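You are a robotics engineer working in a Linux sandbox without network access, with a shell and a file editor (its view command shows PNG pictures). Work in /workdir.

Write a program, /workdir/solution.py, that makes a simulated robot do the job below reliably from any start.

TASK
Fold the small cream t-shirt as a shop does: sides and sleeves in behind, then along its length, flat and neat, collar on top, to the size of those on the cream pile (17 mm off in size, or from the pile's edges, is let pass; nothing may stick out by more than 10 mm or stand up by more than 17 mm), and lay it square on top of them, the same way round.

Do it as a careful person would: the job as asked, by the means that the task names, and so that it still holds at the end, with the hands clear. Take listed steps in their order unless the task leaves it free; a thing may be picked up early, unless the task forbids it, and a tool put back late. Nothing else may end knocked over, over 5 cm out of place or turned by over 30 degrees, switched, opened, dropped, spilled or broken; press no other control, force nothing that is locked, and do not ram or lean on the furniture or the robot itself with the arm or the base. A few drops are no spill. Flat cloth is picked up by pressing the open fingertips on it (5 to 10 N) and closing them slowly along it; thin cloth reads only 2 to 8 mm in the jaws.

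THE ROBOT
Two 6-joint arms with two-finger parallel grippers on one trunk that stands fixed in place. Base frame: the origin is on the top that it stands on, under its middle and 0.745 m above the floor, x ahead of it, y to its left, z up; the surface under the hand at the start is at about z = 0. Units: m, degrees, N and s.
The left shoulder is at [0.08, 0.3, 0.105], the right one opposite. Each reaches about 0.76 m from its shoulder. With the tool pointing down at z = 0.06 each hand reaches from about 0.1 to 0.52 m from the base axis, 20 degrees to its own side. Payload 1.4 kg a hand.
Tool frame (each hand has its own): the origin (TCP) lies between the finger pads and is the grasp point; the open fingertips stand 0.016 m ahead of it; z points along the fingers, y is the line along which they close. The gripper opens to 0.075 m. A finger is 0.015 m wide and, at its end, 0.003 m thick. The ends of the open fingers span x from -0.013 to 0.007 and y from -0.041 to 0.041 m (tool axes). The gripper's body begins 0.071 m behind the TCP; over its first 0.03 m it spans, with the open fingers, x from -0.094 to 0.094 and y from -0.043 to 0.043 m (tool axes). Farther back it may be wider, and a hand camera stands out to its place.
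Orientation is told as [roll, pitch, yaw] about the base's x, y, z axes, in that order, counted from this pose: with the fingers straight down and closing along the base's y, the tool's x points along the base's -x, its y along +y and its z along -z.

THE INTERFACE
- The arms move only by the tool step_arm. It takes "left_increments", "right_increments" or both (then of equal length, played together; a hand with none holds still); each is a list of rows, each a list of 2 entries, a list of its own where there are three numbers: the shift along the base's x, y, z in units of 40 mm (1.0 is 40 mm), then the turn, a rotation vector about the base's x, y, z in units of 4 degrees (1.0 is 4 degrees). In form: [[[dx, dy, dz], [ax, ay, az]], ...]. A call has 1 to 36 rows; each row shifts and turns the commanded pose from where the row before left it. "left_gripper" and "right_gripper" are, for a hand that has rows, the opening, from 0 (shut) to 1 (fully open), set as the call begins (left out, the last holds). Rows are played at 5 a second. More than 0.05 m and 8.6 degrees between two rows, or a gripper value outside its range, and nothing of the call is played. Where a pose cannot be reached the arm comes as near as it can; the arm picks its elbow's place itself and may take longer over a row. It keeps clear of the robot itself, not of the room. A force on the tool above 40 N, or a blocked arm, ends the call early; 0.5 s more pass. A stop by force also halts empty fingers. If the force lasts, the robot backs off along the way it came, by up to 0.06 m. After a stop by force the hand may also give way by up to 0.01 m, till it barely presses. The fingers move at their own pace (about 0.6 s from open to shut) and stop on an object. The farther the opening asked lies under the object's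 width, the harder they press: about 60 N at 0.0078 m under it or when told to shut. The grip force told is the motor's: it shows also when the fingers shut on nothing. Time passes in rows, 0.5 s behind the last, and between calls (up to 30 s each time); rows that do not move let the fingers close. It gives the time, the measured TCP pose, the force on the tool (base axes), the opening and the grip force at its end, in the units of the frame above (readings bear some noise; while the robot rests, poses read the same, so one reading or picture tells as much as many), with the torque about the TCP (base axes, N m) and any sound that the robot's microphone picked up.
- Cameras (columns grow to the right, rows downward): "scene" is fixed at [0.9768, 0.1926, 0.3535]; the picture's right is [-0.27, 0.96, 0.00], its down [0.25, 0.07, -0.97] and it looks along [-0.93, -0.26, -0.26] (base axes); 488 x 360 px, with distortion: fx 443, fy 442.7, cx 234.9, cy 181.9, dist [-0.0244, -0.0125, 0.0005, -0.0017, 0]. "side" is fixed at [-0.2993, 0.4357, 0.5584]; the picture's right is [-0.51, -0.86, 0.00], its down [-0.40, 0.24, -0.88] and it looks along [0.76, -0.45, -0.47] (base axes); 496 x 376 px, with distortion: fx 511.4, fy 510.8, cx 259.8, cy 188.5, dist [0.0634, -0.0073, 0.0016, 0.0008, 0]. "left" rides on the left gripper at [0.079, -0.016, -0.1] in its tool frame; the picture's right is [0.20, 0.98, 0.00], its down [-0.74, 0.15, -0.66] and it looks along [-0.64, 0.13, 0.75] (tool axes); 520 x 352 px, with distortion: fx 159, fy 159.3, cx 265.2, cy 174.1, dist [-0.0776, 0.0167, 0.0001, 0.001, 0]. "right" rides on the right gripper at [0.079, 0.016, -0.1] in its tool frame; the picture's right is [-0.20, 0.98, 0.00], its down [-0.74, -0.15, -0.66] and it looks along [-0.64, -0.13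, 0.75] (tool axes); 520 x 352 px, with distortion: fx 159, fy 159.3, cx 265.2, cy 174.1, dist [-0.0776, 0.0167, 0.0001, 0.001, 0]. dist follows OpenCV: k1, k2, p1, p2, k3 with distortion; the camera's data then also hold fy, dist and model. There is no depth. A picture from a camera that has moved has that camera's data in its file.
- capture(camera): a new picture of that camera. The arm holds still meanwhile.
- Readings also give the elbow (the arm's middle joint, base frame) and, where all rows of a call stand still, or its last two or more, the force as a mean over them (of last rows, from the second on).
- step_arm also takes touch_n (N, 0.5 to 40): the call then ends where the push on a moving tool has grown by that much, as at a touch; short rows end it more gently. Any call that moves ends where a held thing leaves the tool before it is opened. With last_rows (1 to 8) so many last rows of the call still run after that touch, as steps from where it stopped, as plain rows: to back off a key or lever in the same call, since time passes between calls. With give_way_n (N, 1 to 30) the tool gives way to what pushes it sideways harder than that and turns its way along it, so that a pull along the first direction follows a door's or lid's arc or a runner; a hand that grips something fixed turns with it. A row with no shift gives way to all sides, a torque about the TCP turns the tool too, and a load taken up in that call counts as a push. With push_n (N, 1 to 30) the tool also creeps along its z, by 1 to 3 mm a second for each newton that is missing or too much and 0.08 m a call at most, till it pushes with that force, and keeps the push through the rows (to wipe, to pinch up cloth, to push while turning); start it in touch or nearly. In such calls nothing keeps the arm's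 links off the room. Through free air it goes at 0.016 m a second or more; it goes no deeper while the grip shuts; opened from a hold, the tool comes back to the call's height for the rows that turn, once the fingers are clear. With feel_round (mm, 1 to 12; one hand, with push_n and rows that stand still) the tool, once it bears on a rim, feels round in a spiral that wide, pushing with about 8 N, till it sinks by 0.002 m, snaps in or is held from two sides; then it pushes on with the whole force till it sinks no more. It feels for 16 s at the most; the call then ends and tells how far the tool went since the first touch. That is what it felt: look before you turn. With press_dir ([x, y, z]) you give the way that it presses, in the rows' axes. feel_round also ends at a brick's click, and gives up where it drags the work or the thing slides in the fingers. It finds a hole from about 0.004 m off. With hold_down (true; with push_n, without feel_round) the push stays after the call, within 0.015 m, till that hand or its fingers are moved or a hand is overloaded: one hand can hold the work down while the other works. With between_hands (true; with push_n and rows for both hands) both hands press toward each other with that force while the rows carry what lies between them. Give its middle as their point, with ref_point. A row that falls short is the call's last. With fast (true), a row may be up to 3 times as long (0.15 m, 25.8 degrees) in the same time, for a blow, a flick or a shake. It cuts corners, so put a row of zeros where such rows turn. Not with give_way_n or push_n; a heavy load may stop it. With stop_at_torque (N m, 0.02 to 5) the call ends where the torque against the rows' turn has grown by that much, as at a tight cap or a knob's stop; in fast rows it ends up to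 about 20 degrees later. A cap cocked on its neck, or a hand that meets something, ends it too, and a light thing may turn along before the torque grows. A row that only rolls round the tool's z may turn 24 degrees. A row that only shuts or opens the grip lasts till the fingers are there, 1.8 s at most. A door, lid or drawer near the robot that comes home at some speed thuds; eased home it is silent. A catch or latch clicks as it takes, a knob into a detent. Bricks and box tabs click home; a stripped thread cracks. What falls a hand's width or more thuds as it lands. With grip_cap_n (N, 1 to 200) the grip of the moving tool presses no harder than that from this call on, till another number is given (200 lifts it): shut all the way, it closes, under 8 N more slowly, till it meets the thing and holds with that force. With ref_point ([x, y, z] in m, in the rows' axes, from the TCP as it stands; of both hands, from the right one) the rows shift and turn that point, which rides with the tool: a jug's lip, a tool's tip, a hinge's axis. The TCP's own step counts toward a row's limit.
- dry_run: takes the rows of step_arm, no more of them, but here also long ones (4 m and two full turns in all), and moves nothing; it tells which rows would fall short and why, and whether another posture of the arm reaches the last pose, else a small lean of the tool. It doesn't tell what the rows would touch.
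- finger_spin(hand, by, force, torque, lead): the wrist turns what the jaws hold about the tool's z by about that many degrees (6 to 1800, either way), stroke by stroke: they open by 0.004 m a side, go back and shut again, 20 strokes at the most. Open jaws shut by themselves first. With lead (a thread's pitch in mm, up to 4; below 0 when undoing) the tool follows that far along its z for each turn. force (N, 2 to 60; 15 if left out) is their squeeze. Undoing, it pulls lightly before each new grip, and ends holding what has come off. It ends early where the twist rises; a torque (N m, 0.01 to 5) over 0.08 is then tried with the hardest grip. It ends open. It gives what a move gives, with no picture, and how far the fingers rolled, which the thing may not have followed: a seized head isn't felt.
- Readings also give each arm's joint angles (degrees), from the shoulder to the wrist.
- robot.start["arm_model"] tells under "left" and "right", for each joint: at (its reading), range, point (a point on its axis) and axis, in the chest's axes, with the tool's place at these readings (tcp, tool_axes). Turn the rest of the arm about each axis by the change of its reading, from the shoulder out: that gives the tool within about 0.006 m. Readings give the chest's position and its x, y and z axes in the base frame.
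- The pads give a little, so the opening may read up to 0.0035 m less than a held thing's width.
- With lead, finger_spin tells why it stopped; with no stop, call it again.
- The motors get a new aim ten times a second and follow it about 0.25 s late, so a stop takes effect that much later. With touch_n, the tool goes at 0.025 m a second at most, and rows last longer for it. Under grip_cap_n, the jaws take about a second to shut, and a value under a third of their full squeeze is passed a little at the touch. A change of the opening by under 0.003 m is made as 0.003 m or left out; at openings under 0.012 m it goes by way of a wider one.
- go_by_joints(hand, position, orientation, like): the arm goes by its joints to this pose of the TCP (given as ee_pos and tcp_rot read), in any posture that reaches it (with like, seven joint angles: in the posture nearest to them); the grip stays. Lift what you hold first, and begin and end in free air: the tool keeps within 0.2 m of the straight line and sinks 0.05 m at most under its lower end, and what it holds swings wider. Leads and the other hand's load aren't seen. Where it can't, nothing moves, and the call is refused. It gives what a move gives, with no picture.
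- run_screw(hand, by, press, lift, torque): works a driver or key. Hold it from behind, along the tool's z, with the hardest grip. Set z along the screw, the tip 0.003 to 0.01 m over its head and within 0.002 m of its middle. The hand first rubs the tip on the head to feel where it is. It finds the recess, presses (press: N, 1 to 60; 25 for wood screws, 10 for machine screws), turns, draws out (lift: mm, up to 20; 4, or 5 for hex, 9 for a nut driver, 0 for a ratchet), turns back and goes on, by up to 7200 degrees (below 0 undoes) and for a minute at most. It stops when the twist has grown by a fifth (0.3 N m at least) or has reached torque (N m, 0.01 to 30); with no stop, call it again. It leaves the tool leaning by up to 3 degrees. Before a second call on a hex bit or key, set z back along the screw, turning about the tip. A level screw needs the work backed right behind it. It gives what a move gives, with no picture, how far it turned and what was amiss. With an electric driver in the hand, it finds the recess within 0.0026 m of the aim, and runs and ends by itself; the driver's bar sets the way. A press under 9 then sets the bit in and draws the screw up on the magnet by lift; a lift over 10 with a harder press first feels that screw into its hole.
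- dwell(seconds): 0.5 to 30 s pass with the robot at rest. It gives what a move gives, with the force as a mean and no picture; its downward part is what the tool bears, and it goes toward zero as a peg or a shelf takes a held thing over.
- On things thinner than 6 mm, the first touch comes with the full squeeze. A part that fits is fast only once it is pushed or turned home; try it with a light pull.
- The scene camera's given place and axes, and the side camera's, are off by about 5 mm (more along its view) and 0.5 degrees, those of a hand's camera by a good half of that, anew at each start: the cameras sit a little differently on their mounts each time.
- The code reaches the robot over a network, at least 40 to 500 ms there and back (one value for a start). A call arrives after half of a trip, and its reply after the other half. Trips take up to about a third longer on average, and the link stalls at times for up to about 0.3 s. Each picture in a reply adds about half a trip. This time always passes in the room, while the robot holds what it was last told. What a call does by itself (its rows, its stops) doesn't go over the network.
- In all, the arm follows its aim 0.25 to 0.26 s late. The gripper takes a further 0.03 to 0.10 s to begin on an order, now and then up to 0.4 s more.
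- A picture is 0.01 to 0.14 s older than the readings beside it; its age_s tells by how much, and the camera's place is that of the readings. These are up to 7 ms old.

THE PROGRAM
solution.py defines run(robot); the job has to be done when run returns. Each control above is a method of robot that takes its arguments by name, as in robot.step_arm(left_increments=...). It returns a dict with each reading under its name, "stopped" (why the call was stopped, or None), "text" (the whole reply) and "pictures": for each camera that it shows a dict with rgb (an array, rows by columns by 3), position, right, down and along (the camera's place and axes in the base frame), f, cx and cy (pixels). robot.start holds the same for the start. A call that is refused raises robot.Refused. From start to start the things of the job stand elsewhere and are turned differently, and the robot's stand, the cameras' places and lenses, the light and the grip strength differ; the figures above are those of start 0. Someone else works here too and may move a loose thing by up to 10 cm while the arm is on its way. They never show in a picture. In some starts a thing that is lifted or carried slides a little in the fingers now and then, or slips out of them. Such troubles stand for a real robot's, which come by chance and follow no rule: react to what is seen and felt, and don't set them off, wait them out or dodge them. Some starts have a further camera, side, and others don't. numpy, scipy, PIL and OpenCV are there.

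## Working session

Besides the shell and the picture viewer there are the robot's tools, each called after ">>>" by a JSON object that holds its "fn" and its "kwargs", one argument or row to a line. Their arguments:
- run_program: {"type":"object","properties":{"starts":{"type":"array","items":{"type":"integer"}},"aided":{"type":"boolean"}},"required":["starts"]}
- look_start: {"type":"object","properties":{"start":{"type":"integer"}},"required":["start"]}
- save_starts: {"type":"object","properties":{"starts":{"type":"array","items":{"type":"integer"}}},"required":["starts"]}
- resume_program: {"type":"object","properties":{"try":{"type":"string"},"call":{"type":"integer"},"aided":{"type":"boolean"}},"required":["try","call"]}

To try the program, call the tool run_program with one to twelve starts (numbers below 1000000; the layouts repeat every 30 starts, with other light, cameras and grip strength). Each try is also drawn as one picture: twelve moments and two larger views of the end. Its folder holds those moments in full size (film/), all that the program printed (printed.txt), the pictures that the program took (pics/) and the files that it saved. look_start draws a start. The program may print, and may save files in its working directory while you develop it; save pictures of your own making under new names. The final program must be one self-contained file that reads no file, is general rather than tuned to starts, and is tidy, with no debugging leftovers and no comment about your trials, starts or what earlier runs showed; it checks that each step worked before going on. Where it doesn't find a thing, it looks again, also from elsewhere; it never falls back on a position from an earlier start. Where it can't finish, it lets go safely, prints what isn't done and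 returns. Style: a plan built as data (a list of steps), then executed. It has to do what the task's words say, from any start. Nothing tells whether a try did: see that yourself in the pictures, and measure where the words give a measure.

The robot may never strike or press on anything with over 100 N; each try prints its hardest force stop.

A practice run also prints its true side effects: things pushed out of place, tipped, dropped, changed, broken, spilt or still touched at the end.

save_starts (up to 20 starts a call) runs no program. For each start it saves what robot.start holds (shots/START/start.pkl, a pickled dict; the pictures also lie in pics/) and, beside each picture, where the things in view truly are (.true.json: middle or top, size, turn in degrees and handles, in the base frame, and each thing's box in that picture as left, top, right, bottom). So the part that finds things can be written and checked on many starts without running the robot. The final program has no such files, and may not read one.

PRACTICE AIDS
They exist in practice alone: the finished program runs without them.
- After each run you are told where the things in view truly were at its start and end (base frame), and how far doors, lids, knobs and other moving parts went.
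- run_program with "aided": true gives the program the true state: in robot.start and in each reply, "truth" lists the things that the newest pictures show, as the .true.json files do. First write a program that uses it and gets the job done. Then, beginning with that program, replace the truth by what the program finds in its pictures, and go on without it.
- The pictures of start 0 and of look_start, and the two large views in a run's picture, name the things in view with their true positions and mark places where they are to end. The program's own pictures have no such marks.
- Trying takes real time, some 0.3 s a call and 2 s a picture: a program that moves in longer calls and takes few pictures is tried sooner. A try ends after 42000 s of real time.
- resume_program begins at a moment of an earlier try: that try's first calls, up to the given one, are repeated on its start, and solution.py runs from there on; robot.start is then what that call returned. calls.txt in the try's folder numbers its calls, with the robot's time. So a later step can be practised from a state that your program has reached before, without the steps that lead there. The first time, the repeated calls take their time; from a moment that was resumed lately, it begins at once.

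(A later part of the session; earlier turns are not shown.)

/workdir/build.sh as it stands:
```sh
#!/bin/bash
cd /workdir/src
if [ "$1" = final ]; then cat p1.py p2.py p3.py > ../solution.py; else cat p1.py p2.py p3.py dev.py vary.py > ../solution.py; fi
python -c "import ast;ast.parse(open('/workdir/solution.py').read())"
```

```bash
cd /workdir && cat src/dev.py src/vary.py; cat fin.py hang3.py; cat lg.sh top.py; ls runs | tail -40
```

```text
# ================= development only
import os, pickle, time, traceback
np.set_printoptions(precision=1, suppress=True, linewidth=220)
START = int(os.getcwd().split('start')[-1].split('_')[0]) if 'start' in os.getcwd() else -1
_f = open('log.txt', 'w'); _t0 = time.time(); _J = []; _n = [0]; _views = []; _calls = []; _truth = []
SNAP_STEPS = (10,)
def log(*a): print(*a, file=_f, flush=True)
def _wrap(cls, name, before=None, after=None):
    orig = getattr(cls, name)
    def f(self, *a, **k):
        if before: before(self, *a, **k)
        r = orig(self, *a, **k)
        if after: after(self, r, *a, **k)
        return r
    setattr(cls, name, f); return f
def _snap(tag, cams=('scene', 'side')):
    rig = _J[0].hands.rig
    for c in cams:
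        try: r = rig.robot.capture(camera=c)
        except Exception: continue
        _n[0] += 1; cv2.imwrite('s%03d_%s_%s.jpg' % (_n[0], tag, c), r['pictures'][c]['rgb'][:, :, ::-1], [1, 93])
        if 'truth' in r: _truth.append((_n[0], tag, r['truth']))
def _before(rig, rows, **k): _calls.append(dict(q0=rig.q.copy(), pose0=list(rig.poses), trail=rig.trailing.copy(), rows=rows, k=k))
def _play(rig, ok, rows, **k):
    r = rig.reply; j = _J[0].hands; _calls[-1].update(q1=rig.q.copy(), pose1=list(rig.poses), ok=ok, text=r['text'])
    why = '' if ok else 'CUT %s ' % r['stopped'] + ' / '.join(l for l in r['text'].split('\n') if 'reach' in l or 'stop' in l or 'sound' in l)
    log('t%.0f w%.0f n%d' % (r['t'], time.time() - _t0, len(next(iter(rows.values())))), *('%s=%s' % (a[:4], b) for a, b in k.items() if a != 'press_dir'), 'tips', *(j.tips() * 1e3), 'gap', rig.gaps * 1e3, 'Fz', *[r[s + '_contact_force'][2] for s in SIDES], why)
_wrap(Rig, 'play', before=_before, after=_play)
def _follow(rig, ok, path, **k):
    j = _J[0].hands; want = np.array([(lambda c: c[0] + c[1] @ FINGERTIP)(a.chain(q)) for a, q in zip(j.planner.true_arms, path[-1])])
    log('      miss', *((j.tips() - want) * 1e3), 'dq', np.degrees(np.abs(rig.q - path[-1]).max(1)))
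    _calls[-1]['path'] = np.array(path)
    if rig.gaps.max() < 0.015 and _step_now[0] in SNAP_STEPS and len(path) + _step_now[0] > 8: _snap('held')
_wrap(Rig, 'follow', after=_follow)
_wrap(Hands, 'let_go', after=lambda j, r, fold, spots: len(spots) == 1 and _snap('gone'))
def _overlay(W, v, things, z=2):
    im = v.lens['rgb']; im = np.clip(im * (235 / np.percentile(im, 97)), 0, 255).astype(np.uint8)[:, :, ::-1]; im = cv2.resize(im, None, fx=z, fy=z, interpolation=cv2.INTER_CUBIC)
    for t in things:
        seen = W.edges(v, t, np.arange(-2, 2.1))[3]
        for p, s in zip(v.project(t.outline(None, v.place)), seen): cv2.circle(im, tuple(np.round((p + .5) * z - .5).astype(int).tolist()), 2, (0, 200, 0) if s else (0, 0, 255), -1)
        for p in t.marks(v)[1]: cv2.circle(im, tuple(np.round((p + .5) * z - .5).astype(int).tolist()), 3, (255, 255, 0), 1)
    return im
def _obs(W, shares, v, things, **k):
    _n[0] += 1; cv2.imwrite('s%03d_fit_%s.jpg' % (_n[0], v.side), _overlay(W, v, things), [1, 85])
    rot, sh = W.correction(v.side, v.q); tip = rot @ (v.tcp + v.tool @ FINGERTIP) + sh; s = W.shirt.values
    log('   fit%d' % _n[0], v.side[0], np.array(shares) * 100, 'tip own', _J[0].work.own(tip) * 1e3, 'z%.1f' % (tip[2] * 1e3), 'marks', len(_J[0].work.marks(v)[0]), 'shirt', _J[0].work.values[:3] * [1e3, 1e3, 57.3], _J[0].work.values[3:] * 1e3 if W.shirt.folded else '', 'pile', W.pile.values * [1e3, 1e3, 57.3, 1e3])
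    _views.append(dict(n=_n[0], pic=v.lens, side=v.side, q=v.q, tcp=v.tcp, tool=v.tool, gap=v.gap, place=v.place, axes=v.axes, read_place=v.read_place, obstacles=v.obstacles, shirt=s.copy(), folded=list(W.shirt.folded), pile=W.pile.values.copy(), packet=W.packet.values.copy(), at=_step_now[0], shares=shares))
_wrap(World, 'observe', after=_obs)
_wrap(Job, '__init__', after=lambda j, r, robot: _J.append(j))
def _top(j, r, goals):
    for v in r:
        j.world.settle(v); _views.append(dict(n=-_n[0], step=_step_now[0], pic=v.lens, side=v.side, q=v.q, tcp=v.tcp, tool=v.tool, gap=v.gap, place=v.place, axes=v.axes, read_place=v.read_place, obstacles=v.obstacles, shirt=j.world.shirt.values.copy(), folded=list(j.world.shirt.folded), pile=j.world.pile.values.copy()))
_wrap(Hands, 'look_from', after=_top); _step_now = [0]; _count = [0]
class _Robot:
    def __init__(s, robot, start): s.robot, s.start, s.Refused = robot, start, robot.Refused
    def __getattr__(s, name):
        def f(**k): _count[0] += 1; return getattr(s.robot, name)(**k)
        return f
def _save(j, i):
    W, g = j.world, j.hands.rig
    pickle.dump(dict(start=dict(g.robot.start), mean=W.mean, cov=W.cov, last_q=W.last_q, folded=j.shirt.folded, extent=j.shirt.extent, apart=j.planner.apart, print_image=j.shirt.print_image, trailing=g.trailing, lens=g.lens_shifts, reply={k: v for k, v in g.reply.items() if k != 'pictures'}, room=j.room, count=_count[0], packed=j.work is j.packet), open('job%d.pkl' % i, 'wb'))
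def _load(j, S):
    W, g = j.world, j.hands.rig
    W.adopt(S['mean']); W.cov, W.last_q, j.shirt.folded, j.shirt.print_image, g.trailing, g.lens_shifts = (S[k] for k in ('cov', 'last_q', 'folded', 'print_image', 'trailing', 'lens'))
    j.planner.apart = S.get('apart', 0); j.room = S.get('room', .475 if abs(j.pile.values[1]) < .32 else .515); j.shirt.retrace(S['extent']); g.read(S['reply']); j.planner.true_arms = [W.true_arm(s) for s in SIDES]; j.keep_clear_of_pile(); j.work = j.packet if S['packed'] else j.shirt; j.work.found = j.pile.found = True; _count[0] = S['count']
def _step(i, name, fn):
    def f(job, **k):
        if i < _first[0]: return
        if i in (3, 5, 7, 9, 10, 11) and not os.path.exists('job%d.pkl' % i): _save(job, i)
        _step_now[0] = i; log('==', i, name, 'call', _count[0])
        try: return fn(job, **k)
        except Failed as e: log('TROUBLE', repr(e)); print('trouble', i, e); raise
        finally:
            if i == len(PLAN) - 1: _snap('end')
            elif i in (2, 4, 6, 8, 9): _snap('fold')
    return f
PLAN[:] = [Step(n, _step(i, n, f), a) for i, (n, f, a) in enumerate(PLAN)]
_wrap(Hands, 'scoop', after=lambda h, r, *a: _snap('grip', ('left', 'right')))
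_run = run; _first = [0]; RESUME = None
def run(robot):
    global START
    start = robot.start
    if RESUME:
        S = pickle.load(open('/workdir/runs/%s/job%d.pkl' % RESUME[:2], 'rb')); start = S['start']; _first[0] = RESUME[-1]; START = 'R'
        _wrap(Job, '__init__', after=lambda j, r, robot: _load(j, S))
    for k, v in VARY.get(START, {}).items(): setattr(globals()[k.split('.')[0]], k.split('.')[1], v)
    log('start', START, RESUME, VARY.get(START))
    for t in start.get('truth', []):
        if 'shirt' in t['name']: log('   truth', {k: v for k, v in t.items() if k in ('centre', 'yaw', 'neck', 'own_corners')})
    try: _run(_Robot(robot, start))
    except Exception: log(traceback.format_exc()); print(traceback.format_exc()[-400:])
    pickle.dump(dict(cams={c: {k: np.array(v) for k, v in p.items() if k != 'rgb'} for c, p in start['pictures'].items()}, views=_views, calls=_calls, truth=_truth, start={k: v for k, v in start.items() if k != 'pictures'}), open('views.pkl', 'wb'))
VARY = {}
# fin.py runs -> truth at the end in the pile's frame
import pickle,sys,numpy as np
for d in sys.argv[1:]:
    D=pickle.load(open(d+'/views.pkl','rb')); out=d[5:].replace('_start','s'); P=None
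    for n,tag,t in D['truth']:
        p=[x for x in t if x['name'].startswith('folded') and x['centre'][2]>.02]
        if p: P=p[0]
    if P is None: continue
    a=np.radians(P['yaw']+270); al=np.array([np.cos(a),np.sin(a),0]); M=np.array([np.cross([0,0,1],al),al,[0,0,1]]); g=lambda p:np.round((np.array(p)-np.array(P['centre'])*[1,1,0])@M.T*1e3).astype(int); s=lambda P:' '.join(','.join(map(str,p)) for p in P)
    for want in ('gone','end'):
        X=[x for n,tag,t in D['truth'] if tag==want for x in t if 'neck' in x]
        if not X: continue
        x=X[-1]; c=g(x['corners'])[:,:2]; c=c[np.lexsort((c[:,0]>0,c[:,1]>0))]
        out+=' | N%s top%.0f'%(s([g(x['neck'])[:2]]),x['top_z']*1e3)
        if want=='end': out+=' mid %s corn %s'%(s([g(x['centre'])[:2]]),s(c))
    V=[v for v in D['views'] if v.get('at')==12]
    if V: v=V[-1]['packet']; out+=' fit w%.0f/%.0f l%.0f'%(182+2e3*v[5],172+2e3*v[6],226+1e3*v[7])
    print(out)
import pickle,sys,numpy as np
np.set_printoptions(precision=0,suppress=True,linewidth=220)
for d in sys.argv[1:]:
    D=pickle.load(open(d+'/views.pkl','rb')); pl=max([x for x in D['start']['truth'] if 'folded' in x['name']],key=lambda x:x['centre'][2])
    a=np.radians(pl['yaw']+270); al=np.array([np.cos(a),np.sin(a),0]); M=np.array([np.cross([0,0,1],al),al,[0,0,1]]); c=np.array(pl['centre'])*[1,1,0]; f=lambda p:np.round((np.array(p)-c)@M.T*1e3).astype(int)
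    go=False; last=-9; print(d[5:]); s=lambda P:' '.join(','.join(map(str,p)) for p in P)
    for n,tag,t in D['truth']:
        X=[x for x in t if 'neck' in x]; go|=tag=='grip' or 'ALL' in __import__('os').environ
        if not go or not X or n==last+1 or tag=='grip': continue
        last=n; x=X[0]; C=f(x['corners']); C=C[np.argsort(C[:,1])]; C=np.vstack([C[:2][np.argsort(C[:2,0])],C[2:][np.argsort(C[2:,0])]])
        print('  ',n,'neck',s([f(x['neck'])]),'corn',s(C),'hem',s(f(x['own_corners'][:2])),'top %.0f'%(x['top_z']*1e3))
#!/bin/bash
# lg.sh run from to : compact log of the moves from the press on
sed -n "/^== $2/,/^== $3/p" runs/${1/s/_start}/log.txt | sed -n '/push/,$p' | sed -E 's/ w[0-9]+ / /; s/pile \[.*//; s/ marks.*shirt/ S/; s/ dq.*//; s/([0-9][0-9])\.[0-9]?/\1/g; s/  +/ /g; s/\[ /[/g; s/ \]/]/g' | awk '/^ miss/{printf "%s",$0;next}{printf "\n%s",$0}' | cut -c1-${4:-210}
# top.py out cols size run ... -> the end, seen from above by the near hand, in the estimated pile frame; also the strip before the last fold with run:strip
import sys,pickle,glob,cv2,numpy as np
exec(''.join(open('/workdir/src/%s.py'%n).read() for n in ('p1','p2')),globals())
def load(run): return pickle.load(open(glob.glob('/workdir/runs/'+run.replace('s','_start')+'')[0]+'/views.pkl','rb'))
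def mk(d):
    v=View(d['pic'],d['side'],d['q'],d['tcp'],d['tool'],d['gap']); v.place,v.axes,v.obstacles=d['place'],d['axes'],d['obstacles']; return v
if __name__=='__main__':
  out,cols,size=sys.argv[1],int(sys.argv[2]),int(sys.argv[3]); ims=[]
  for run in sys.argv[4:]:
    D=load(run.split(':')[0]); V=[d for d in D['views'] if 'step' in d]; V=V[-2:]; P=Pile(); P.values=V[-1]['pile']
    d=min(V,key=lambda d:np.linalg.norm(d['place'][:2]-P.values[:2])); v=mk(d); h=.16
    g=np.stack(np.meshgrid(np.linspace(h,-h,size),np.linspace(-h,h,size)),-1)*[-1,1]; px=v.project(P.lay(g*[-1,1],.052)).astype(np.float32)
    im=cv2.remap(d['pic']['rgb'][:,:,::-1].copy(),px[...,0],px[...,1],cv2.INTER_CUBIC); im=np.clip(im*(240/np.percentile(im,98)),0,255).astype(np.uint8)
    f=lambda p:tuple(np.round((np.array(p)*[-1,1]+h)/(2*h)*size).astype(int).tolist())
    cv2.rectangle(im,f((-.0945,-.1145)),f((.0945,.1145)),(0,200,0),1); cv2.rectangle(im,f((-.1115,-.1315)),f((.1115,.1315)),(0,0,255),1); cv2.putText(im,run,(4,16),0,.5,(255,255,0),1); ims.append(im)
  while len(ims)%cols: ims.append(0*ims[0])
  cv2.imwrite(out,np.vstack([np.hstack(ims[i:i+cols]) for i in range(0,len(ims),cols)]),[1,88])
040_start66
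040_start80
041_start59
042_start80
043_start44
044_start59
045_start44
046_start59
047_start44
048_start59
049_start80
050_start44
051_start59
052_start44
053_start32
053_start34
053_start35
053_start51
053_start53
053_start63
053_start75
053_start76
053_start87
053_start89
053_start90
053_start96
054_start105
054_start106
054_start119
054_start120
054_start62
054_start65
054_start81
054_start83
055_start90
056_start90
057_start76
058_start119
059_start119
060_start119
```

```bash
cd /workdir && export OMP_NUM_THREADS=1 OPENBLAS_NUM_THREADS=1 && ./build.sh && python hang3.py runs/060_start119 runs/058_start119 runs/054_start83 runs/054_start120 2>&1 | head -50; python fin.py runs/053_* runs/054_* runs/058* runs/059* runs/060*; grep -A12 '^== 12' runs/060_start119/log.txt | cut -c1-260; python top.py v/t.jpg 3 400 060s119 059s119 058s119
```

```text
060_start119
   9 neck 285,-122,52 corn 199,-85,70 367,-168,79 280,63,72 419,-19,85 hem 266,-83,95 312,-116,88 top 143
   11 neck 60,-135,123 corn -29,-124,157 157,-149,132 -1,35,147 158,5,142 hem 37,-105,169 91,-122,152 top 224
   14 neck -13,-60,116 corn -97,-52,157 85,-68,118 -76,110,129 85,82,118 hem -32,-28,163 21,-42,141 top 216
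   16 neck -12,-98,65 corn -100,-90,99 86,-102,72 -85,65,64 77,51,63 hem -38,-70,109 20,-81,91 top 159
   18 neck -11,-116,37 corn -99,-109,54 87,-119,33 -86,61,56 77,57,54 hem -36,-74,62 19,-87,45 top 118
   20 neck -2,-108,43 corn -96,-85,51 96,-92,49 -85,88,63 79,76,61 hem -33,-40,53 23,-55,44 top 109
   22 neck -1,-107,43 corn -97,-82,48 96,-90,49 -84,89,60 79,79,57 hem -33,-38,50 23,-53,43 top 106
   24 neck -1,-107,43 corn -97,-82,47 96,-93,49 -84,90,60 80,81,54 hem -33,-38,49 22,-54,43 top 106
   26 neck -1,-107,43 corn -97,-83,39 97,-94,49 -85,90,59 80,81,53 hem -35,-39,47 22,-54,43 top 102
   30 neck 0,-110,43 corn -96,-91,40 99,-99,48 -82,96,49 79,85,47 hem -35,-41,45 21,-55,43 top 83
058_start119
   70 neck 282,-123,53 corn 195,-83,73 367,-166,76 274,49,61 420,-18,84 hem 264,-86,97 310,-117,83 top 145
   72 neck 60,-134,123 corn -32,-123,158 156,-145,130 -4,19,136 156,5,142 hem 35,-109,169 88,-124,146 top 226
   75 neck -14,-36,112 corn -99,-28,156 84,-42,112 -77,117,122 85,98,115 hem -34,-11,161 17,-24,132 top 217
   77 neck -12,-52,58 corn -101,-39,95 86,-51,64 -81,100,56 81,84,59 hem -38,-29,103 15,-40,80 top 157
   79 neck -11,-88,43 corn -97,-114,61 85,-88,69 -87,67,55 75,64,62 hem -36,-77,61 13,-90,45 top 117
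   81 neck -11,-88,43 corn -97,-114,62 85,-87,69 -87,67,55 76,67,62 hem -36,-75,61 12,-89,46 top 118
   83 neck -7,-84,43 corn -97,-83,55 83,-76,44 -84,92,64 80,83,52 hem -34,-42,53 17,-57,45 top 110
   85 neck -7,-84,43 corn -98,-81,52 83,-76,44 -83,93,63 79,84,47 hem -36,-41,51 15,-56,43 top 108
   87 neck -6,-82,43 corn -97,-84,52 85,-76,55 -80,97,60 84,85,58 hem -36,-41,49 16,-55,44 top 106
   89 neck -5,-82,43 corn -97,-85,43 86,-77,54 -81,96,60 84,85,57 hem -38,-40,45 16,-55,44 top 101
   93 neck -6,-82,43 corn -96,-91,41 86,-79,53 -79,102,52 82,91,52 hem -39,-43,45 17,-59,43 top 84
054_start83
   71 neck 329,-29,104 corn 246,-43,130 383,-37,122 205,123,72 368,150,73 hem 283,88,113 335,36,111 top 162
   73 neck 108,-50,151 corn 29,-43,190 159,-68,167 17,119,111 183,108,103 hem 87,73,144 127,14,153 top 212
   76 neck 10,-62,163 corn -40,-72,180 59,-77,186 -79,110,108 85,91,92 hem -11,60,138 28,0,157 top 218
   78 neck 4,-82,111 corn -43,-93,130 50,-97,140 -85,103,69 84,93,51 hem -18,40,87 23,-21,107 top 168
   80 neck 5,-130,49 corn -65,-126,99 73,-125,78 -91,78,51 80,78,65 hem -22,-6,53 21,-68,58 top 119
   82 neck -2,-103,43 corn -49,-116,57 73,-101,59 -84,102,66 84,98,57 hem -17,22,50 21,-42,48 top 110
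   84 neck -2,-102,43 corn -49,-115,57 86,-99,56 -84,103,66 84,103,56 hem -17,23,51 21,-42,47 top 111
   86 neck -2,-103,43 corn -91,-90,46 87,-100,55 -85,106,66 84,102,58 hem -18,22,54 19,-44,48 top 98
   90 neck -2,-107,43 corn -92,-94,45 86,-104,55 -81,112,62 85,107,49 hem -18,21,55 19,-46,47 top 77
054_start120
   75 neck 311,-23,47 corn 219,-14,72 397,-35,61 244,142,63 407,109,52 hem 282,18,98 342,45,88 top 135
   77 neck 97,-109,121 corn 5,-111,151 184,-109,131 13,42,132 177,28,125 hem 63,-75,171 120,-42,164 top 211
   80 neck 12,-43,108 corn -69,-54,150 99,-46,112 -82,98,128 82,87,93 hem -15,-10,165 33,24,150 top 207
   82 neck 17,-50,60 corn -75,-60,87 101,-44,78 -87,96,64 80,93,62 hem -24,-22,104 23,20,109 top 145
   84 neck 11,-76,43 corn -84,-102,50 89,-85,69 -89,64,66 79,87,55 hem -28,-74,64 24,-30,47 top 107
   86 neck 10,-76,43 corn -85,-100,51 89,-87,70 -89,65,65 79,87,54 hem -28,-69,65 24,-30,50 top 109
   88 neck 9,-68,43 corn -86,-81,54 84,-76,54 -92,73,59 79,98,50 hem -28,-39,63 22,-6,63 top 108
   90 neck 9,-68,43 corn -85,-81,53 84,-76,54 -91,73,59 78,102,48 hem -29,-36,58 23,-3,51 top 103
   92 neck 11,-67,43 corn -84,-80,52 88,-79,43 -89,74,59 81,102,47 hem -29,-36,58 25,-4,51 top 103
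   94 neck 11,-69,43 corn -84,-85,44 85,-84,54 -89,75,58 80,102,47 hem -36,-37,45 25,-3,51 top 104
   98 neck 12,-72,43 corn -84,-94,43 84,-86,53 -88,91,57 79,105,43 hem -36,-45,43 25,-8,51 top 83
053s32 | N-2,-95 top99 | N3,-100 top84 mid -10,6 corn -97,-94 75,-97 -86,89 63,100 fit w193/160 l214
053s34 | N-6,-104 top95 | N-5,-106 top78 mid 4,10 corn -93,-92 86,-102 -79,105 88,96 fit w198/171 l226
053s35 | N-9,-101 top103 | N-14,-104 top85 mid -12,5 corn -92,-84 67,-107 -89,92 71,91 fit w189/159 l211
053s51 | N14,-96 top97 | N14,-101 top81 mid -12,15 corn -96,-93 86,-96 -98,109 76,107 fit w203/170 l226
053s53 | N-16,-89 top103 | N-16,-90 top80 mid -10,16 corn -107,-82 71,-100 -96,111 83,109 fit w200/172 l224
053s63 | N-9,-96 top100 | N-9,-97 top77 mid -12,17 corn -99,-92 82,-86 -90,112 68,108 fit w193/169 l222
053s75 | N-21,-88 top95 | N-21,-87 top77 mid -24,18 corn -108,-84 57,-98 -93,119 61,103 fit w191/172 l226
053s76 | N-4,-96 top103 | N-2,-100 top83 mid -11,21 corn -99,-81 87,-90 -102,103 59,116 fit w187/174 l222
053s87 | N-3,-95 top106 | N-1,-100 top82 mid -2,13 corn -99,-83 80,-103 -86,100 84,104 fit w194/171 l215
053s89 | N-11,-73 top95 | N-10,-76 top80 mid -20,7 corn -100,-101 66,-84 -90,108 67,96 fit w192/175 l213
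053s90 | N4,-85 top103 | N3,-86 top80 mid -5,8 corn -84,-96 85,-93 -84,105 80,94 fit w190/171 l216
053s96 | N6,-99 top94 | N6,-102 top76 mid -3,10 corn -102,-83 102,-88 -82,104 77,106 fit w198/169 l218
054s105 | N2,-101 top106 | N4,-103 top87 mid -10,11 corn -85,-99 90,-90 -93,98 71,98 fit w186/164 l226
054s106 | N-4,-94 top94 | N-3,-97 top84 mid 1,19 corn -99,-70 87,-99 -79,116 83,109 fit w190/168 l226
054s119
054s120 | N9,-69 top104 | N10,-72 top83 mid -2,6 corn -86,-94 82,-85 -90,91 78,106 fit w196/167 l221
054s62 | N15,-101 top95 | N13,-110 top80 mid 6,8 corn -84,-97 100,-90 -71,104 91,97 fit w193/168 l224
054s65 | N3,-106 top99 | N2,-107 top85 mid 9,14 corn -103,-79 99,-93 -79,76 89,105 fit w193/173 l231
054s81 | N17,-93 top93 | N18,-96 top81 mid 6,25 corn -80,-83 107,-83 -71,117 97,116 fit w190/175 l226
054s83 | N-2,-103 top98 | N-2,-107 top77 mid 0,15 corn -92,-94 86,-104 -81,112 85,107 fit w189/174 l233
058s119 | N-6,-82 top101 | N-7,-82 top84 mid -4,6 corn -97,-93 85,-78 -83,101 78,93 fit w207/172 l210
059s119 | N-4,-74 top103 | N-4,-74 top81 mid -3,9 corn -99,-88 88,-74 -82,102 81,95 fit w204/173 l210
060s119 | N-1,-107 top102 | N0,-110 top83 mid -1,5 corn -96,-91 99,-99 -82,96 79,85 fit w199/173 l221
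== 12 check how it lies call 226
t405 w1241 n15 open=0.075 tips [ 569.7 -139.2  244.6] [ 478.7 -272.3  235.4] gap [74.9 74.9] Fz -1.5 0.2 
      miss [-3.6 -0.9  5.2] [-5.1 -1.2 -1.2] dq [0.9 2.4]
   fit28 l [96.1] tip own [138.3  87.8] z246.2 marks 0 shirt [ 437.6 -231.9  336.7] [  43.6 -121.5   10.6    0.4   15.1    0.4    0.1   -1.9] pile [ 462.1 -247.   337.4    1.7]
   fit29 r [92.3] tip own [-19.   42.4] z240.2 marks 0 shirt [ 447.6 -237.6  337. ] [  43.6 -299.6    8.4    0.5   -5.    -0.7    0.1   -3.3] pile [ 461.1 -246.6  337.4    2.1]
```

View /workdir/v/t.jpg

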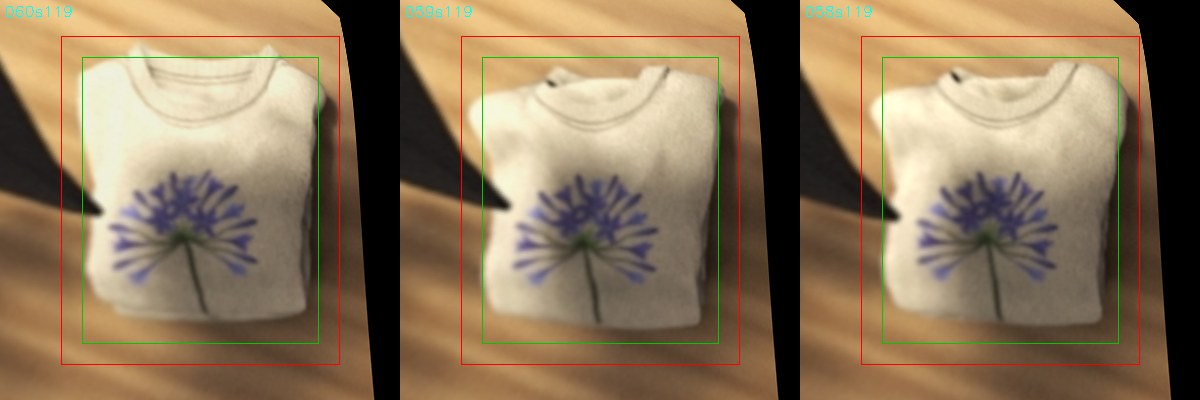

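```bash
cd /workdir && export OMP_NUM_THREADS=1 OPENBLAS_NUM_THREADS=1 && cat pin.py; for r in runs/053_* runs/054_* runs/058_*; do echo -n "${r:5} "; awk '/^==/{printf " |%s:",$2} /open=0.0 /&&/push/{match($0,/gap \[[^]]*\]/); s=substr($0,RSTART+4,RLENGTH-4); gsub(/ +/," ",s); printf "%s",s} /TROUBLE/{printf " T"}' $r/log.txt | sed -E 's/\|[0-9]+: //g; s/\|12://'; echo; done; cat src/p1.py | sed -n 1,306p
```

```text
# pin.py step runs -> for each hand of each first pinch of that step: fingertip heights (outer, inner) at the press, slide, shift on closing, gap, tool axes
import pickle,sys,re,numpy as np
exec(''.join(open('/workdir/src/%s.py'%n).read() for n in ('p1','p2','p3')),globals())
step=int(sys.argv[1])
for d in sys.argv[2:]:
    D=pickle.load(open(d+'/views.pkl','rb')); S=pickle.load(open(d+'/job3.pkl','rb')); W=World([Arm(D['start'],s) for s in SIDES]); W.adopt(S['mean']); A=[W.true_arm(s) for s in SIDES]; C=D['calls']; L=[]; st=0
    for l in open(d+'/log.txt'):
        if l.startswith('=='): st=int(l.split()[1])
        if re.match(r't\d+ w',l): L.append((st,l))
    num=lambda l,k,n:np.array(re.findall(r'-?\d+\.\d*',l.split(k)[1])[:n],float)
    i=[k for k,c in enumerate(C) if L[k][0]==step and c['k'].get('opening')==0.0][0]; p=i-3 if step==3 else i-1; out=d[5:].replace('_start','s'); sh=W.shirt; o=(2-step)*S['folded'][0]*sh.across if step<5 else sh.along
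    T=[num(L[k][1],'tips',6).reshape(2,3) for k in (p,i-1,i)]
    for h in np.argsort(T[0]@sh.along):
        R=[A[h].chain(C[k]['q1'][h])[1] for k in (p,i-1,i)]; y=[r[:,1]*np.sign(r[:,1]@o) for r in R]
        out+=' | %s tilt %s slide %.0f+%.0f gap %.1f'%(SIDES[h][0],','.join('%.1f'%np.degrees(v[2]) for v in y),(T[0]-T[1])[h]@o,(T[1]-T[2])[h]@o,num(L[i][1],'gap',2)[h])
    print(out)
053_start32  |1:[3.2 4. ] |3:[4.3 0. ][4.3 0. ] T |3:[4.3 1.4][4.3 2.9] |5:[6.1 5. ] |7:[6.1 6.1] 
053_start34  |1:[2.9 3.5] |3:[3.5 3.2] |5:[2.2 6.4][4.8 6.4] |7:[3.8 3.5][3.8 4.8] 
053_start35  |1:[3.5 3.5] |3:[3.8 4.2] |5:[6.6 5.9] |7:[5.3 5.6] 
053_start51  |1:[3.5 3.7] |3:[3.5 2.5] |5:[6.5 6.5] |7:[6.7 6.5] 
053_start53  |1:[3.3 3.6] |3:[3.3 3. ] |5:[5.1 6.3] |7:[9. 8.1] 
053_start63  |1:[3. 3.4] |3:[3.4 2.7] |5:[6.5 6.5] |7:[5.3 4.9] 
053_start75  |1:[3. 3.6] |3:[4. 4.3] |5:[6.6 5. ] |7:[7.9 5.9] 
053_start76  |1:[2.9 3.3] |3:[2.9 3.1] |5:[6.8 6.2] |7:[5.9 6.6] 
053_start87  |1:[2.9 4.2] |3:[4.2 4.1] |5:[6.6 5.5] |7:[8.3 6.9] 
053_start89  |1:[2.9 4.6] |3:[3.7 1.8] |5:[5.1 6.2] |7:[4. 5.9] 
053_start90  |1:[2.7 4.8] |3:[3.3 4.3] |5:[6.6 5.3] |7:[6.7 8.3] 
053_start96  |1:[2.8 3.9] |3:[4.2 7. ] |5:[6.2 5.9] |7:[7.8 6.2] 
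054_start105  |1:[3.2 3.6] |3:[2.8 0.4][2.8 0. ] T |3:[5.8 3.2] |5:[5. 6.2] |7:[3.6 2.2][6.4 4.8] 
054_start106  |1:[3.1 3.4] |3:[4.2 3.4] |5:[7.3 6.5] |7:[1.8 1.8][4.2 3.4] 
054_start119  |1:[3.4 4.2] |3:[4.2 0. ][4.2 1.5] T T T T T
054_start120  |1:[3.2 2.7] |3:[4. 0.][4. 1.8] |5:[6. 5.6] |7:[4. 7.8] 
054_start62  |1:[3.4 3.4] |3:[3. 0.][3. 3.8] |5:[5.3 6.5] |7:[7.2 8. ] 
054_start65  |1:[2.7 3.2] |3:[4.3 3.9] |5:[8.3 7.5] |7:[5. 5.] 
054_start81  |1:[2.9 3.2] |3:[2.2 3.2] |5:[6.1 4.3] |7:[3.2 2.9][7.2 2.9] 
054_start83  |1:[2.7 3.5] |3:[3.1 4.3] |5:[7. 6.6] |7:[5.1 3.5][5.1 5.1] 
058_start119  |3:[2.7 2.7] |5:[6.1 6.1] |7:[8. 8.4] 
"""Fold the cream t-shirt as a shop does and lay it on the cream pile.

Both hands pinch the cloth on a fold line, lift it until it hangs, and sweep it
down so that the hanging part goes underneath: first each side with its sleeve,
then the hem. The middle is then drawn on over the hem, which rolls the fold up
to half the length. Last, a finger slides under each side of the folded shirt to
carry it to the pile. The hand cameras are matched against the outlines of shirt
and pile, which tells both where these are and where the fingertips truly are.
"""
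import copy
import itertools
from collections import namedtuple

import cv2
import numpy as np
from scipy.linalg import block_diag
from scipy.ndimage import map_coordinates
from scipy.spatial.transform import Rotation

SIDES = ("left", "right")
UP = np.array([0.0, 0.0, 1.0])
TOOL_X, TOOL_Y, TOOL_Z = np.eye(3)
TOOL_DOWN = np.diag([-1.0, 1.0, -1.0])
FINGERTIP = np.array([-0.003, 0.0, 0.016])
TIP_CORNERS = np.array([(-0.006, 0.0, 0.016), (0.007, 0.0, 0.016)])
LENS = np.array([0.079, 0.0, -0.1])
FULL_GAP = 0.075


class Failed(Exception):
    """A step did not work and cannot be put right."""


class Setback(Failed):
    """A step did not work, but may after a new look round, from so many steps back."""

    def __init__(self, reason, steps_back=0):
        super().__init__(reason)
        self.steps_back = steps_back


def unit(vector):
    return vector / np.linalg.norm(vector, axis=-1, keepdims=True)


def part(vector, direction):
    """The part of the vector that runs along that direction."""
    return (vector * direction).sum(-1, keepdims=True) * direction


def turn(rotvec):
    return Rotation.from_rotvec(rotvec).as_matrix()


def turn_between(first, second):
    return Rotation.from_matrix(second @ np.swapaxes(first, -1, -2)).as_rotvec()


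def swing_between(first, second):
    """The angle from one direction to another, seen from above."""
    return np.arctan2(np.cross(first, second)[2], first[:2] @ second[:2])


def heading(angle):
    return np.array([np.cos(angle), np.sin(angle), 0.0])


# ---------------------------------------------------------------- kinematics

class Arm:
    """One arm's kinematics, and the balls that stand for its bulk."""

    JOINTS = [0, 1, 3, 4, 5, 6]
    # Link, place in the link's axes and radius (mm), from the foot outward.
    BALLS = np.array([
        (0, 29, 0, 0, 55), (1, 3, 10, 0, 58), (1, 2, 67, -2, 45), (1, 0, 125, -2, 41), (1, 0, 199, 2, 48),
        (1, 9, 257, -3, 53), (1, -14, 262, 1, 48), (2, 28, 35, -43, 59), (2, -26, 31, -48, 60), (2, 0, 85, -42, 47),
        (2, 0, 141, -31, 41), (2, 0, 195, -14, 42), (2, 0, 251, 4, 53), (3, 0, 87, -24, 40), (3, 0, 86, 20, 34),
        (4, -42, 3, 0, 37), (4, -32, 27, -4, 27), (5, -85, 45, -62, 13), (5, -85, -45, -62, 13), (5, -45, 0, -80, 25),
        (5, -8, 45, -64, 20), (5, -8, -45, -64, 20), (5, 34, -13, -124, 8), (5, 88, -17, -110, 17),
        (5, -10, 0, -37, 24), (5, -3, 0, 0, 20)])
    LINKS, OFFSETS, RADII = BALLS[:, 0], BALLS[:, 1:4] / 1000, BALLS[:, 4] / 1000
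    UPPER, WRIST = LINKS <= 1, LINKS >= 3

    def __init__(self, start, side):
        model, chest = start["arm_model"][side], np.array(start["chest position"])
        self.sign = 1.0 if side == "left" else -1.0
        self.rest = np.radians(np.array(model["at"])[self.JOINTS])
        self.low, self.high = np.radians(np.array(model["range"])[self.JOINTS]).T
        self.points = np.array(model["point"])[self.JOINTS] + chest
        self.axes = unit(np.array(model["axis"])[self.JOINTS])
        self.tcp = np.array(model["tcp"]) + chest
        self.tool = Rotation.from_matrix(np.array(model["tool_axes"]).T).as_matrix()

    def flawed(self, flaws):
        """A copy with a small turn and shift before each joint and before the tool, and six errors of angle."""
        arm, rot, shift, places, rots = copy.copy(self), np.eye(3), 0.0, [], []
        twists = flaws[:42].reshape(7, 6)
        for pivot, small_turn, small_shift in zip([*self.points, self.tcp], turn(twists[:, :3]), twists[:, 3:]):
            places.append(rot @ (pivot + small_shift) + shift)
            rot = rot @ small_turn
            shift = places[-1] - rot @ pivot
            rots.append(rot)
        arm.points, arm.tcp, arm.tool = np.array(places[:6]), places[6], rot @ self.tool
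        arm.axes = np.einsum("kij,kj->ki", rots[:6], self.axes)
        arm.rest = self.rest - flaws[42:]
        return arm

    def chain(self, q):
        """TCP, tool axes, joint points and joint axes for joint angles of shape (..., 6)."""
        rot, shift = np.broadcast_to(np.eye(3), q.shape[:-1] + (3, 3)), 0.0
        points, axes = [], []
        for k, cross in enumerate(np.cross(np.eye(3), self.axes[:, None])):
            points.append(rot @ self.points[k] + shift)
            axes.append(rot @ self.axes[k])
            angle = (q[..., k] - self.rest[k])[..., None, None]
            rot = rot @ (np.eye(3) + np.sin(angle) * cross + (1 - np.cos(angle)) * (cross @ cross))
            shift = points[k] - rot @ self.points[k]
        return rot @ self.tcp + shift, rot @ self.tool, np.stack(points, -2), np.stack(axes, -2)

    def angles_for(self, tcp, tool, q):
        """Joint angles near q that give this pose."""
        for _ in range(6):
            here, axes_here, points, axes = self.chain(q)
            jacobian = np.vstack([np.cross(axes, here - points).T, axes.T])
            error = np.r_[tcp - here, turn_between(axes_here, tool)]
            q = q + np.linalg.solve(jacobian.T @ jacobian + 1e-5 * np.eye(6), jacobian.T @ error)
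        return q

    def balls(self, chain):
        tcp, tool, points, axes = chain
        pivots = axes[..., :5, :] * np.array([self.sign, 1, 1, 1, self.sign])[:, None]
        across = unit(np.cross(pivots, np.diff(points, axis=-2)))
        frames = np.stack([pivots, np.cross(across, pivots), across], -1)
        frames = np.concatenate([frames, tool[..., None, :, :] * [1, self.sign, 1]], -3)[..., self.LINKS, :, :]
        origins = np.concatenate([points[..., :5, :], tcp[..., None, :]], -2)[..., self.LINKS, :]
        return origins + np.einsum("...ij,...j->...i", frames, self.OFFSETS)


# ------------------------------------------------------------------ postures

# A point of the tool is to be at a place, give or take slack. Each aim is
# (axis of the tool, direction in the room, wanted cosine between them, slack).
Goal = namedtuple("Goal", "point place slack aims")


def grip_goal(place, ridge, outward, point, lean=0.0, slack=0.002, slant=(0.0, 0.0), up=UP,
              level=0.35, square=0.25, upright=0.6):
    """That point of the fingers at place, closing across ridge, the wrist leaning outward by lean degrees.

    slant is how far the closing line and the fingers point along ridge. square and upright are
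    the slacks of these two, and level is that of the lean.
    """
    fingers = -np.cos(np.radians(lean)) * up - np.sin(np.radians(lean)) * outward
    return Goal(point, place, slack,
                [(TOOL_Y, ridge, slant[0], square), (TOOL_Y, fingers, 0.0, level),
                 (TOOL_Z, ridge, slant[1], upright), (TOOL_Z, fingers, 1.0, 0.6)])


def look_goal(target, height, wide, aside=0.0):
    """The camera looking at target from that height and that shift aside, the wide side of its view along wide."""
    clear_view, sight = unit(np.array([-0.24, 0.0, 1.0])), -unit(height * UP + aside)
    return Goal(LENS, target + height * UP + aside, 0.03,
                [(clear_view, np.cross(wide, sight), 0.0, 0.06), (clear_view, wide, 0.0, 0.35),
                 (TOOL_X, wide, 0.0, 0.3), (TOOL_Z, sight, 1.0, 0.5)])


class Planner:
    """Finds joint angles for both arms along a row of waypoints by least squares."""

    MAST = np.array([(-0.08 * z, 0.0, z) for z in (0.025, 0.085, 0.14, 0.2, 0.26, 0.32)])
    MAST_RADII = np.array([0.06, 0.04, 0.026, 0.025, 0.025, 0.025])
    JOINT_MARGIN = np.radians([8, 8, 30, 4, 15, 6])
    RAISE = np.radians([0, -15, -10, 0, 0])
    ROOM = 0.44

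    def __init__(self, arms):
        self.arms = self.true_arms = arms
        self.pile = None
        self.bounds = [-self.ROOM, self.ROOM]
        self.wariness = self.apart = 0.0

    def hindrances(self, q, true_balls, floor):
        """How far the arms come too near their limits, themselves and the room, in units of slack."""
        def gaps(first, second, first_radii, second_radii):
            squares = (first ** 2).sum(-1)[..., None] + (second ** 2).sum(-1)[..., None, :]
            squares = squares - 2 * first @ np.swapaxes(second, -1, -2)
            return (np.sqrt(np.maximum(squares, 1e-9)) - second_radii).min(-1) - first_radii

        radii, upper, wrist = Arm.RADII, Arm.UPPER, Arm.WRIST
        read_balls = [arm.balls(arm.chain(q[..., k, :])) for k, arm in enumerate(self.arms)]
        near = [room + self.apart + self.wariness - gaps(*balls, radii, radii)
                for room, balls in ((0.016, read_balls), (0.008, true_balls))]
        margin = radii[wrist] + 0.008
        margin[-1] = -0.02
        for k, arm in enumerate(self.arms):
            read, true = read_balls[k], true_balls[k][..., wrist, :]
            for others, sizes in ((read[..., upper, :], radii[upper]), (self.MAST, self.MAST_RADII)):
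                near.append(0.01 + self.wariness - gaps(read[..., wrist, :], others, radii[wrist], sizes))
            near.append(np.maximum(margin, radii[wrist] + floor[:, None]) - true[..., 2])
            sideways = true_balls[k][..., 1]
            near.append(np.maximum(sideways - self.bounds[1], self.bounds[0] - sideways) + radii)
            if self.pile is not None:
                berth = np.maximum(margin + self.apart, radii[wrist] + floor[:, None] / 2)
                near.append(berth - self.pile.distance(true))
            angles = q[..., k, :]
            beyond = np.maximum(arm.low - angles, angles - arm.high) + self.JOINT_MARGIN
            near.append(0.15 * beyond + self.wariness / 2)
        return np.maximum(np.concatenate(near, -1), 0) / 0.004

    def terms(self, q, wishes, floor):
        """Residuals of each waypoint, what is to change little between waypoints, and what over the whole way."""
        points, places, slacks, axes, directions, cosines, aim_slacks, span, twist = wishes
        chains = [arm.chain(q[..., k, :]) for k, arm in enumerate(self.true_arms)]
        tcp, tool = (np.stack([chain[i] for chain in chains], -2 - i) for i in (0, 1))
        there = tcp + np.einsum("...ij,...j->...i", tool, points)
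        aims = (np.einsum("...ij,...tj,...ti->...t", tool, axes, directions) - cosines) / aim_slacks
        line = there[..., 0, :] - there[..., 1, :]
        stretch = span * (np.linalg.norm(line, axis=-1) - np.linalg.norm(places[:, 0] - places[:, 1], axis=-1)) / 0.001
        flat = q.shape[:-2] + (-1,)
        between_tips = unit(np.diff(tcp + tool @ FINGERTIP, axis=-2)[..., 0, :])
        line_in_hands = np.einsum("...kij,...i->...kj", tool, between_tips).reshape(flat)
        balls = [arm.balls(chain) for arm, chain in zip(self.arms, chains)]
        residuals = [((there - places) / slacks).reshape(flat), aims.reshape(flat), stretch[..., None],
                     self.hindrances(q, balls, floor)]
        steady = [q.reshape(flat) / 0.5, tool.reshape(flat) / 0.45, tcp.reshape(flat) / 0.3, line_in_hands / twist]
        return np.concatenate(residuals, -1), np.concatenate(steady, -1), line_in_hands / max(twist, 0.5)

    def solve(self, waypoints, q, floor=-1.0, fixed=(), twist=None, rounds=40):
        """Joint angles (waypoints, 2, 6) near the guess q, and their cost. Waypoints in fixed stay as guessed.

        With twist the hands hold cloth between them: they keep their distance, and each turns against
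        the line between them by about that little from one waypoint to the next.
        """
        count = len(waypoints)
        free = Goal(FINGERTIP, UP, 1e3, [(TOOL_Z, UP, 0.0, 1e3)] * 4)
        goals = [[waypoint.get(side, free) for side in SIDES] for waypoint in waypoints]
        wishes = [np.array([[goal[i] * np.ones(3) for goal in pair] for pair in goals]) for i in range(3)]
        wishes += [np.array([[[aim[i] for aim in goal.aims] for goal in pair] for pair in goals]) for i in range(4)]
        wishes += [np.array([bool(twist and waypoint) for waypoint in waypoints]), twist or np.inf]
        floor = np.ones(count) * floor
        loose = np.ones((count, 12), bool)
        loose[list(fixed)] = False
        loose = loose.ravel()
        nudges = np.vstack([np.zeros(12), 1e-4 * np.eye(12)]).reshape(13, 1, 2, 6)

        def linearise(q):
            terms = self.terms(q + nudges, wishes, floor)
            blocks = np.eye(count), np.diff(np.eye(count), axis=0), np.eye(count) - np.eye(count)[0]
            jacobian = [np.einsum("ab,jbm->ambj", block, (term[1:] - term[0]) / 1e-4).reshape(-1, 12 * count)
                        for block, term in zip(blocks, terms)]
            residual = np.concatenate([(block @ term[0]).ravel() for block, term in zip(blocks, terms)])
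            live = residual != 0
            return residual[live], np.vstack(jacobian)[live][:, loose]

        damping = 30.0
        residual, jacobian = linearise(q)
        for _ in range(rounds):
            step = np.zeros(12 * count)
            step[loose] = -np.linalg.solve(jacobian.T @ jacobian + damping * np.eye(loose.sum()), jacobian.T @ residual)
            trial = q + np.clip(step, -0.4, 0.4).reshape(q.shape)
            outcome = linearise(trial)
            gain = residual @ residual - outcome[0] @ outcome[0]
            if gain > 0:
                q, (residual, jacobian), damping = trial, outcome, damping / 3
                if gain < 0.01 and damping < 10:
                    break
            else:
                damping = damping * 5 + 1
        return q, residual @ residual

    def guesses(self, waypoints, side, spins):
        """First guesses for one arm: one for each way round that the hand could take."""
        arm = self.arms[SIDES.index(side)]
        places = np.array([waypoint[side].place for waypoint in waypoints]) - arm.points[0]
        reach = np.clip(np.hypot(places[:, 0], places[:, 1]), 0.15, 0.7)
        q = np.tile(np.radians([0.0, 0.0, 0.0, 50.0, 90.0, 0.0]), (len(waypoints), 1))
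        q[:, 0] = np.arctan2(places[:, 1], places[:, 0]) * arm.axes[0, 2]
        q[:, 1] = np.radians(np.interp(reach, [0.15, 0.4, 0.7], [-25, 15, 55]))
        q[:, 2] = np.radians(np.interp(reach, [0.15, 0.4, 0.7], [130, 90, 45]))
        return [q + np.radians([0, 0, 0, 0, 0, spin]) for spin in spins]

    def best(self, waypoints, twist=None, near=None, spins=(-70, 70)):
        """The cheapest solution over the ways round that the hands could take, favouring a posture if given."""
        starts = itertools.product(*[self.guesses(waypoints, side, spins) for side in SIDES])
        tries = [self.solve(waypoints, np.stack(start, 1), twist=twist, rounds=18) for start in starts]
        costs = [cost + (0 if near is None else 0.5 * np.sum((q[0] - near) ** 2)) for q, cost in tries]
        return self.solve(waypoints, tries[np.argmin(costs)][0], twist=twist)

    def transit(self, first, last, least_share=0.0):
        """A way through free air between two postures; where it must, by a detour toward the resting posture."""
        ways = []
        for share in (least_share, 0.6, 1.0):
            via = (first + last) / 2
            via[:, :5] += share * (np.array([arm.rest[:5] for arm in self.arms]) + self.RAISE - via[:, :5])
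            legs = [np.linspace(one, other, int(np.clip(np.abs(other - one).max() / 0.15, 1, 7)) + 1)
                    for one, other in ((first, via), (via, last))]
            q = np.concatenate([legs[0], legs[1][1:]])
            q = self.solve([{}] * len(q), q, floor=0.06, fixed=(0, -1), rounds=25)[0]
            fine = np.linspace(q[:-1], q[1:], 5, axis=1).reshape(-1, 2, 6)
            balls = [arm.balls(arm.chain(fine[:, k])) for k, arm in enumerate(self.true_arms)]
            near = self.hindrances(fine, balls, np.full(len(fine), -1.0))
            ways.append(((near - np.maximum(near[0], near[-1])).max(), q[1:]))
            if ways[-1][0] < 1.5:
                break
        return min(ways, key=lambda way: way[0])[1]
```

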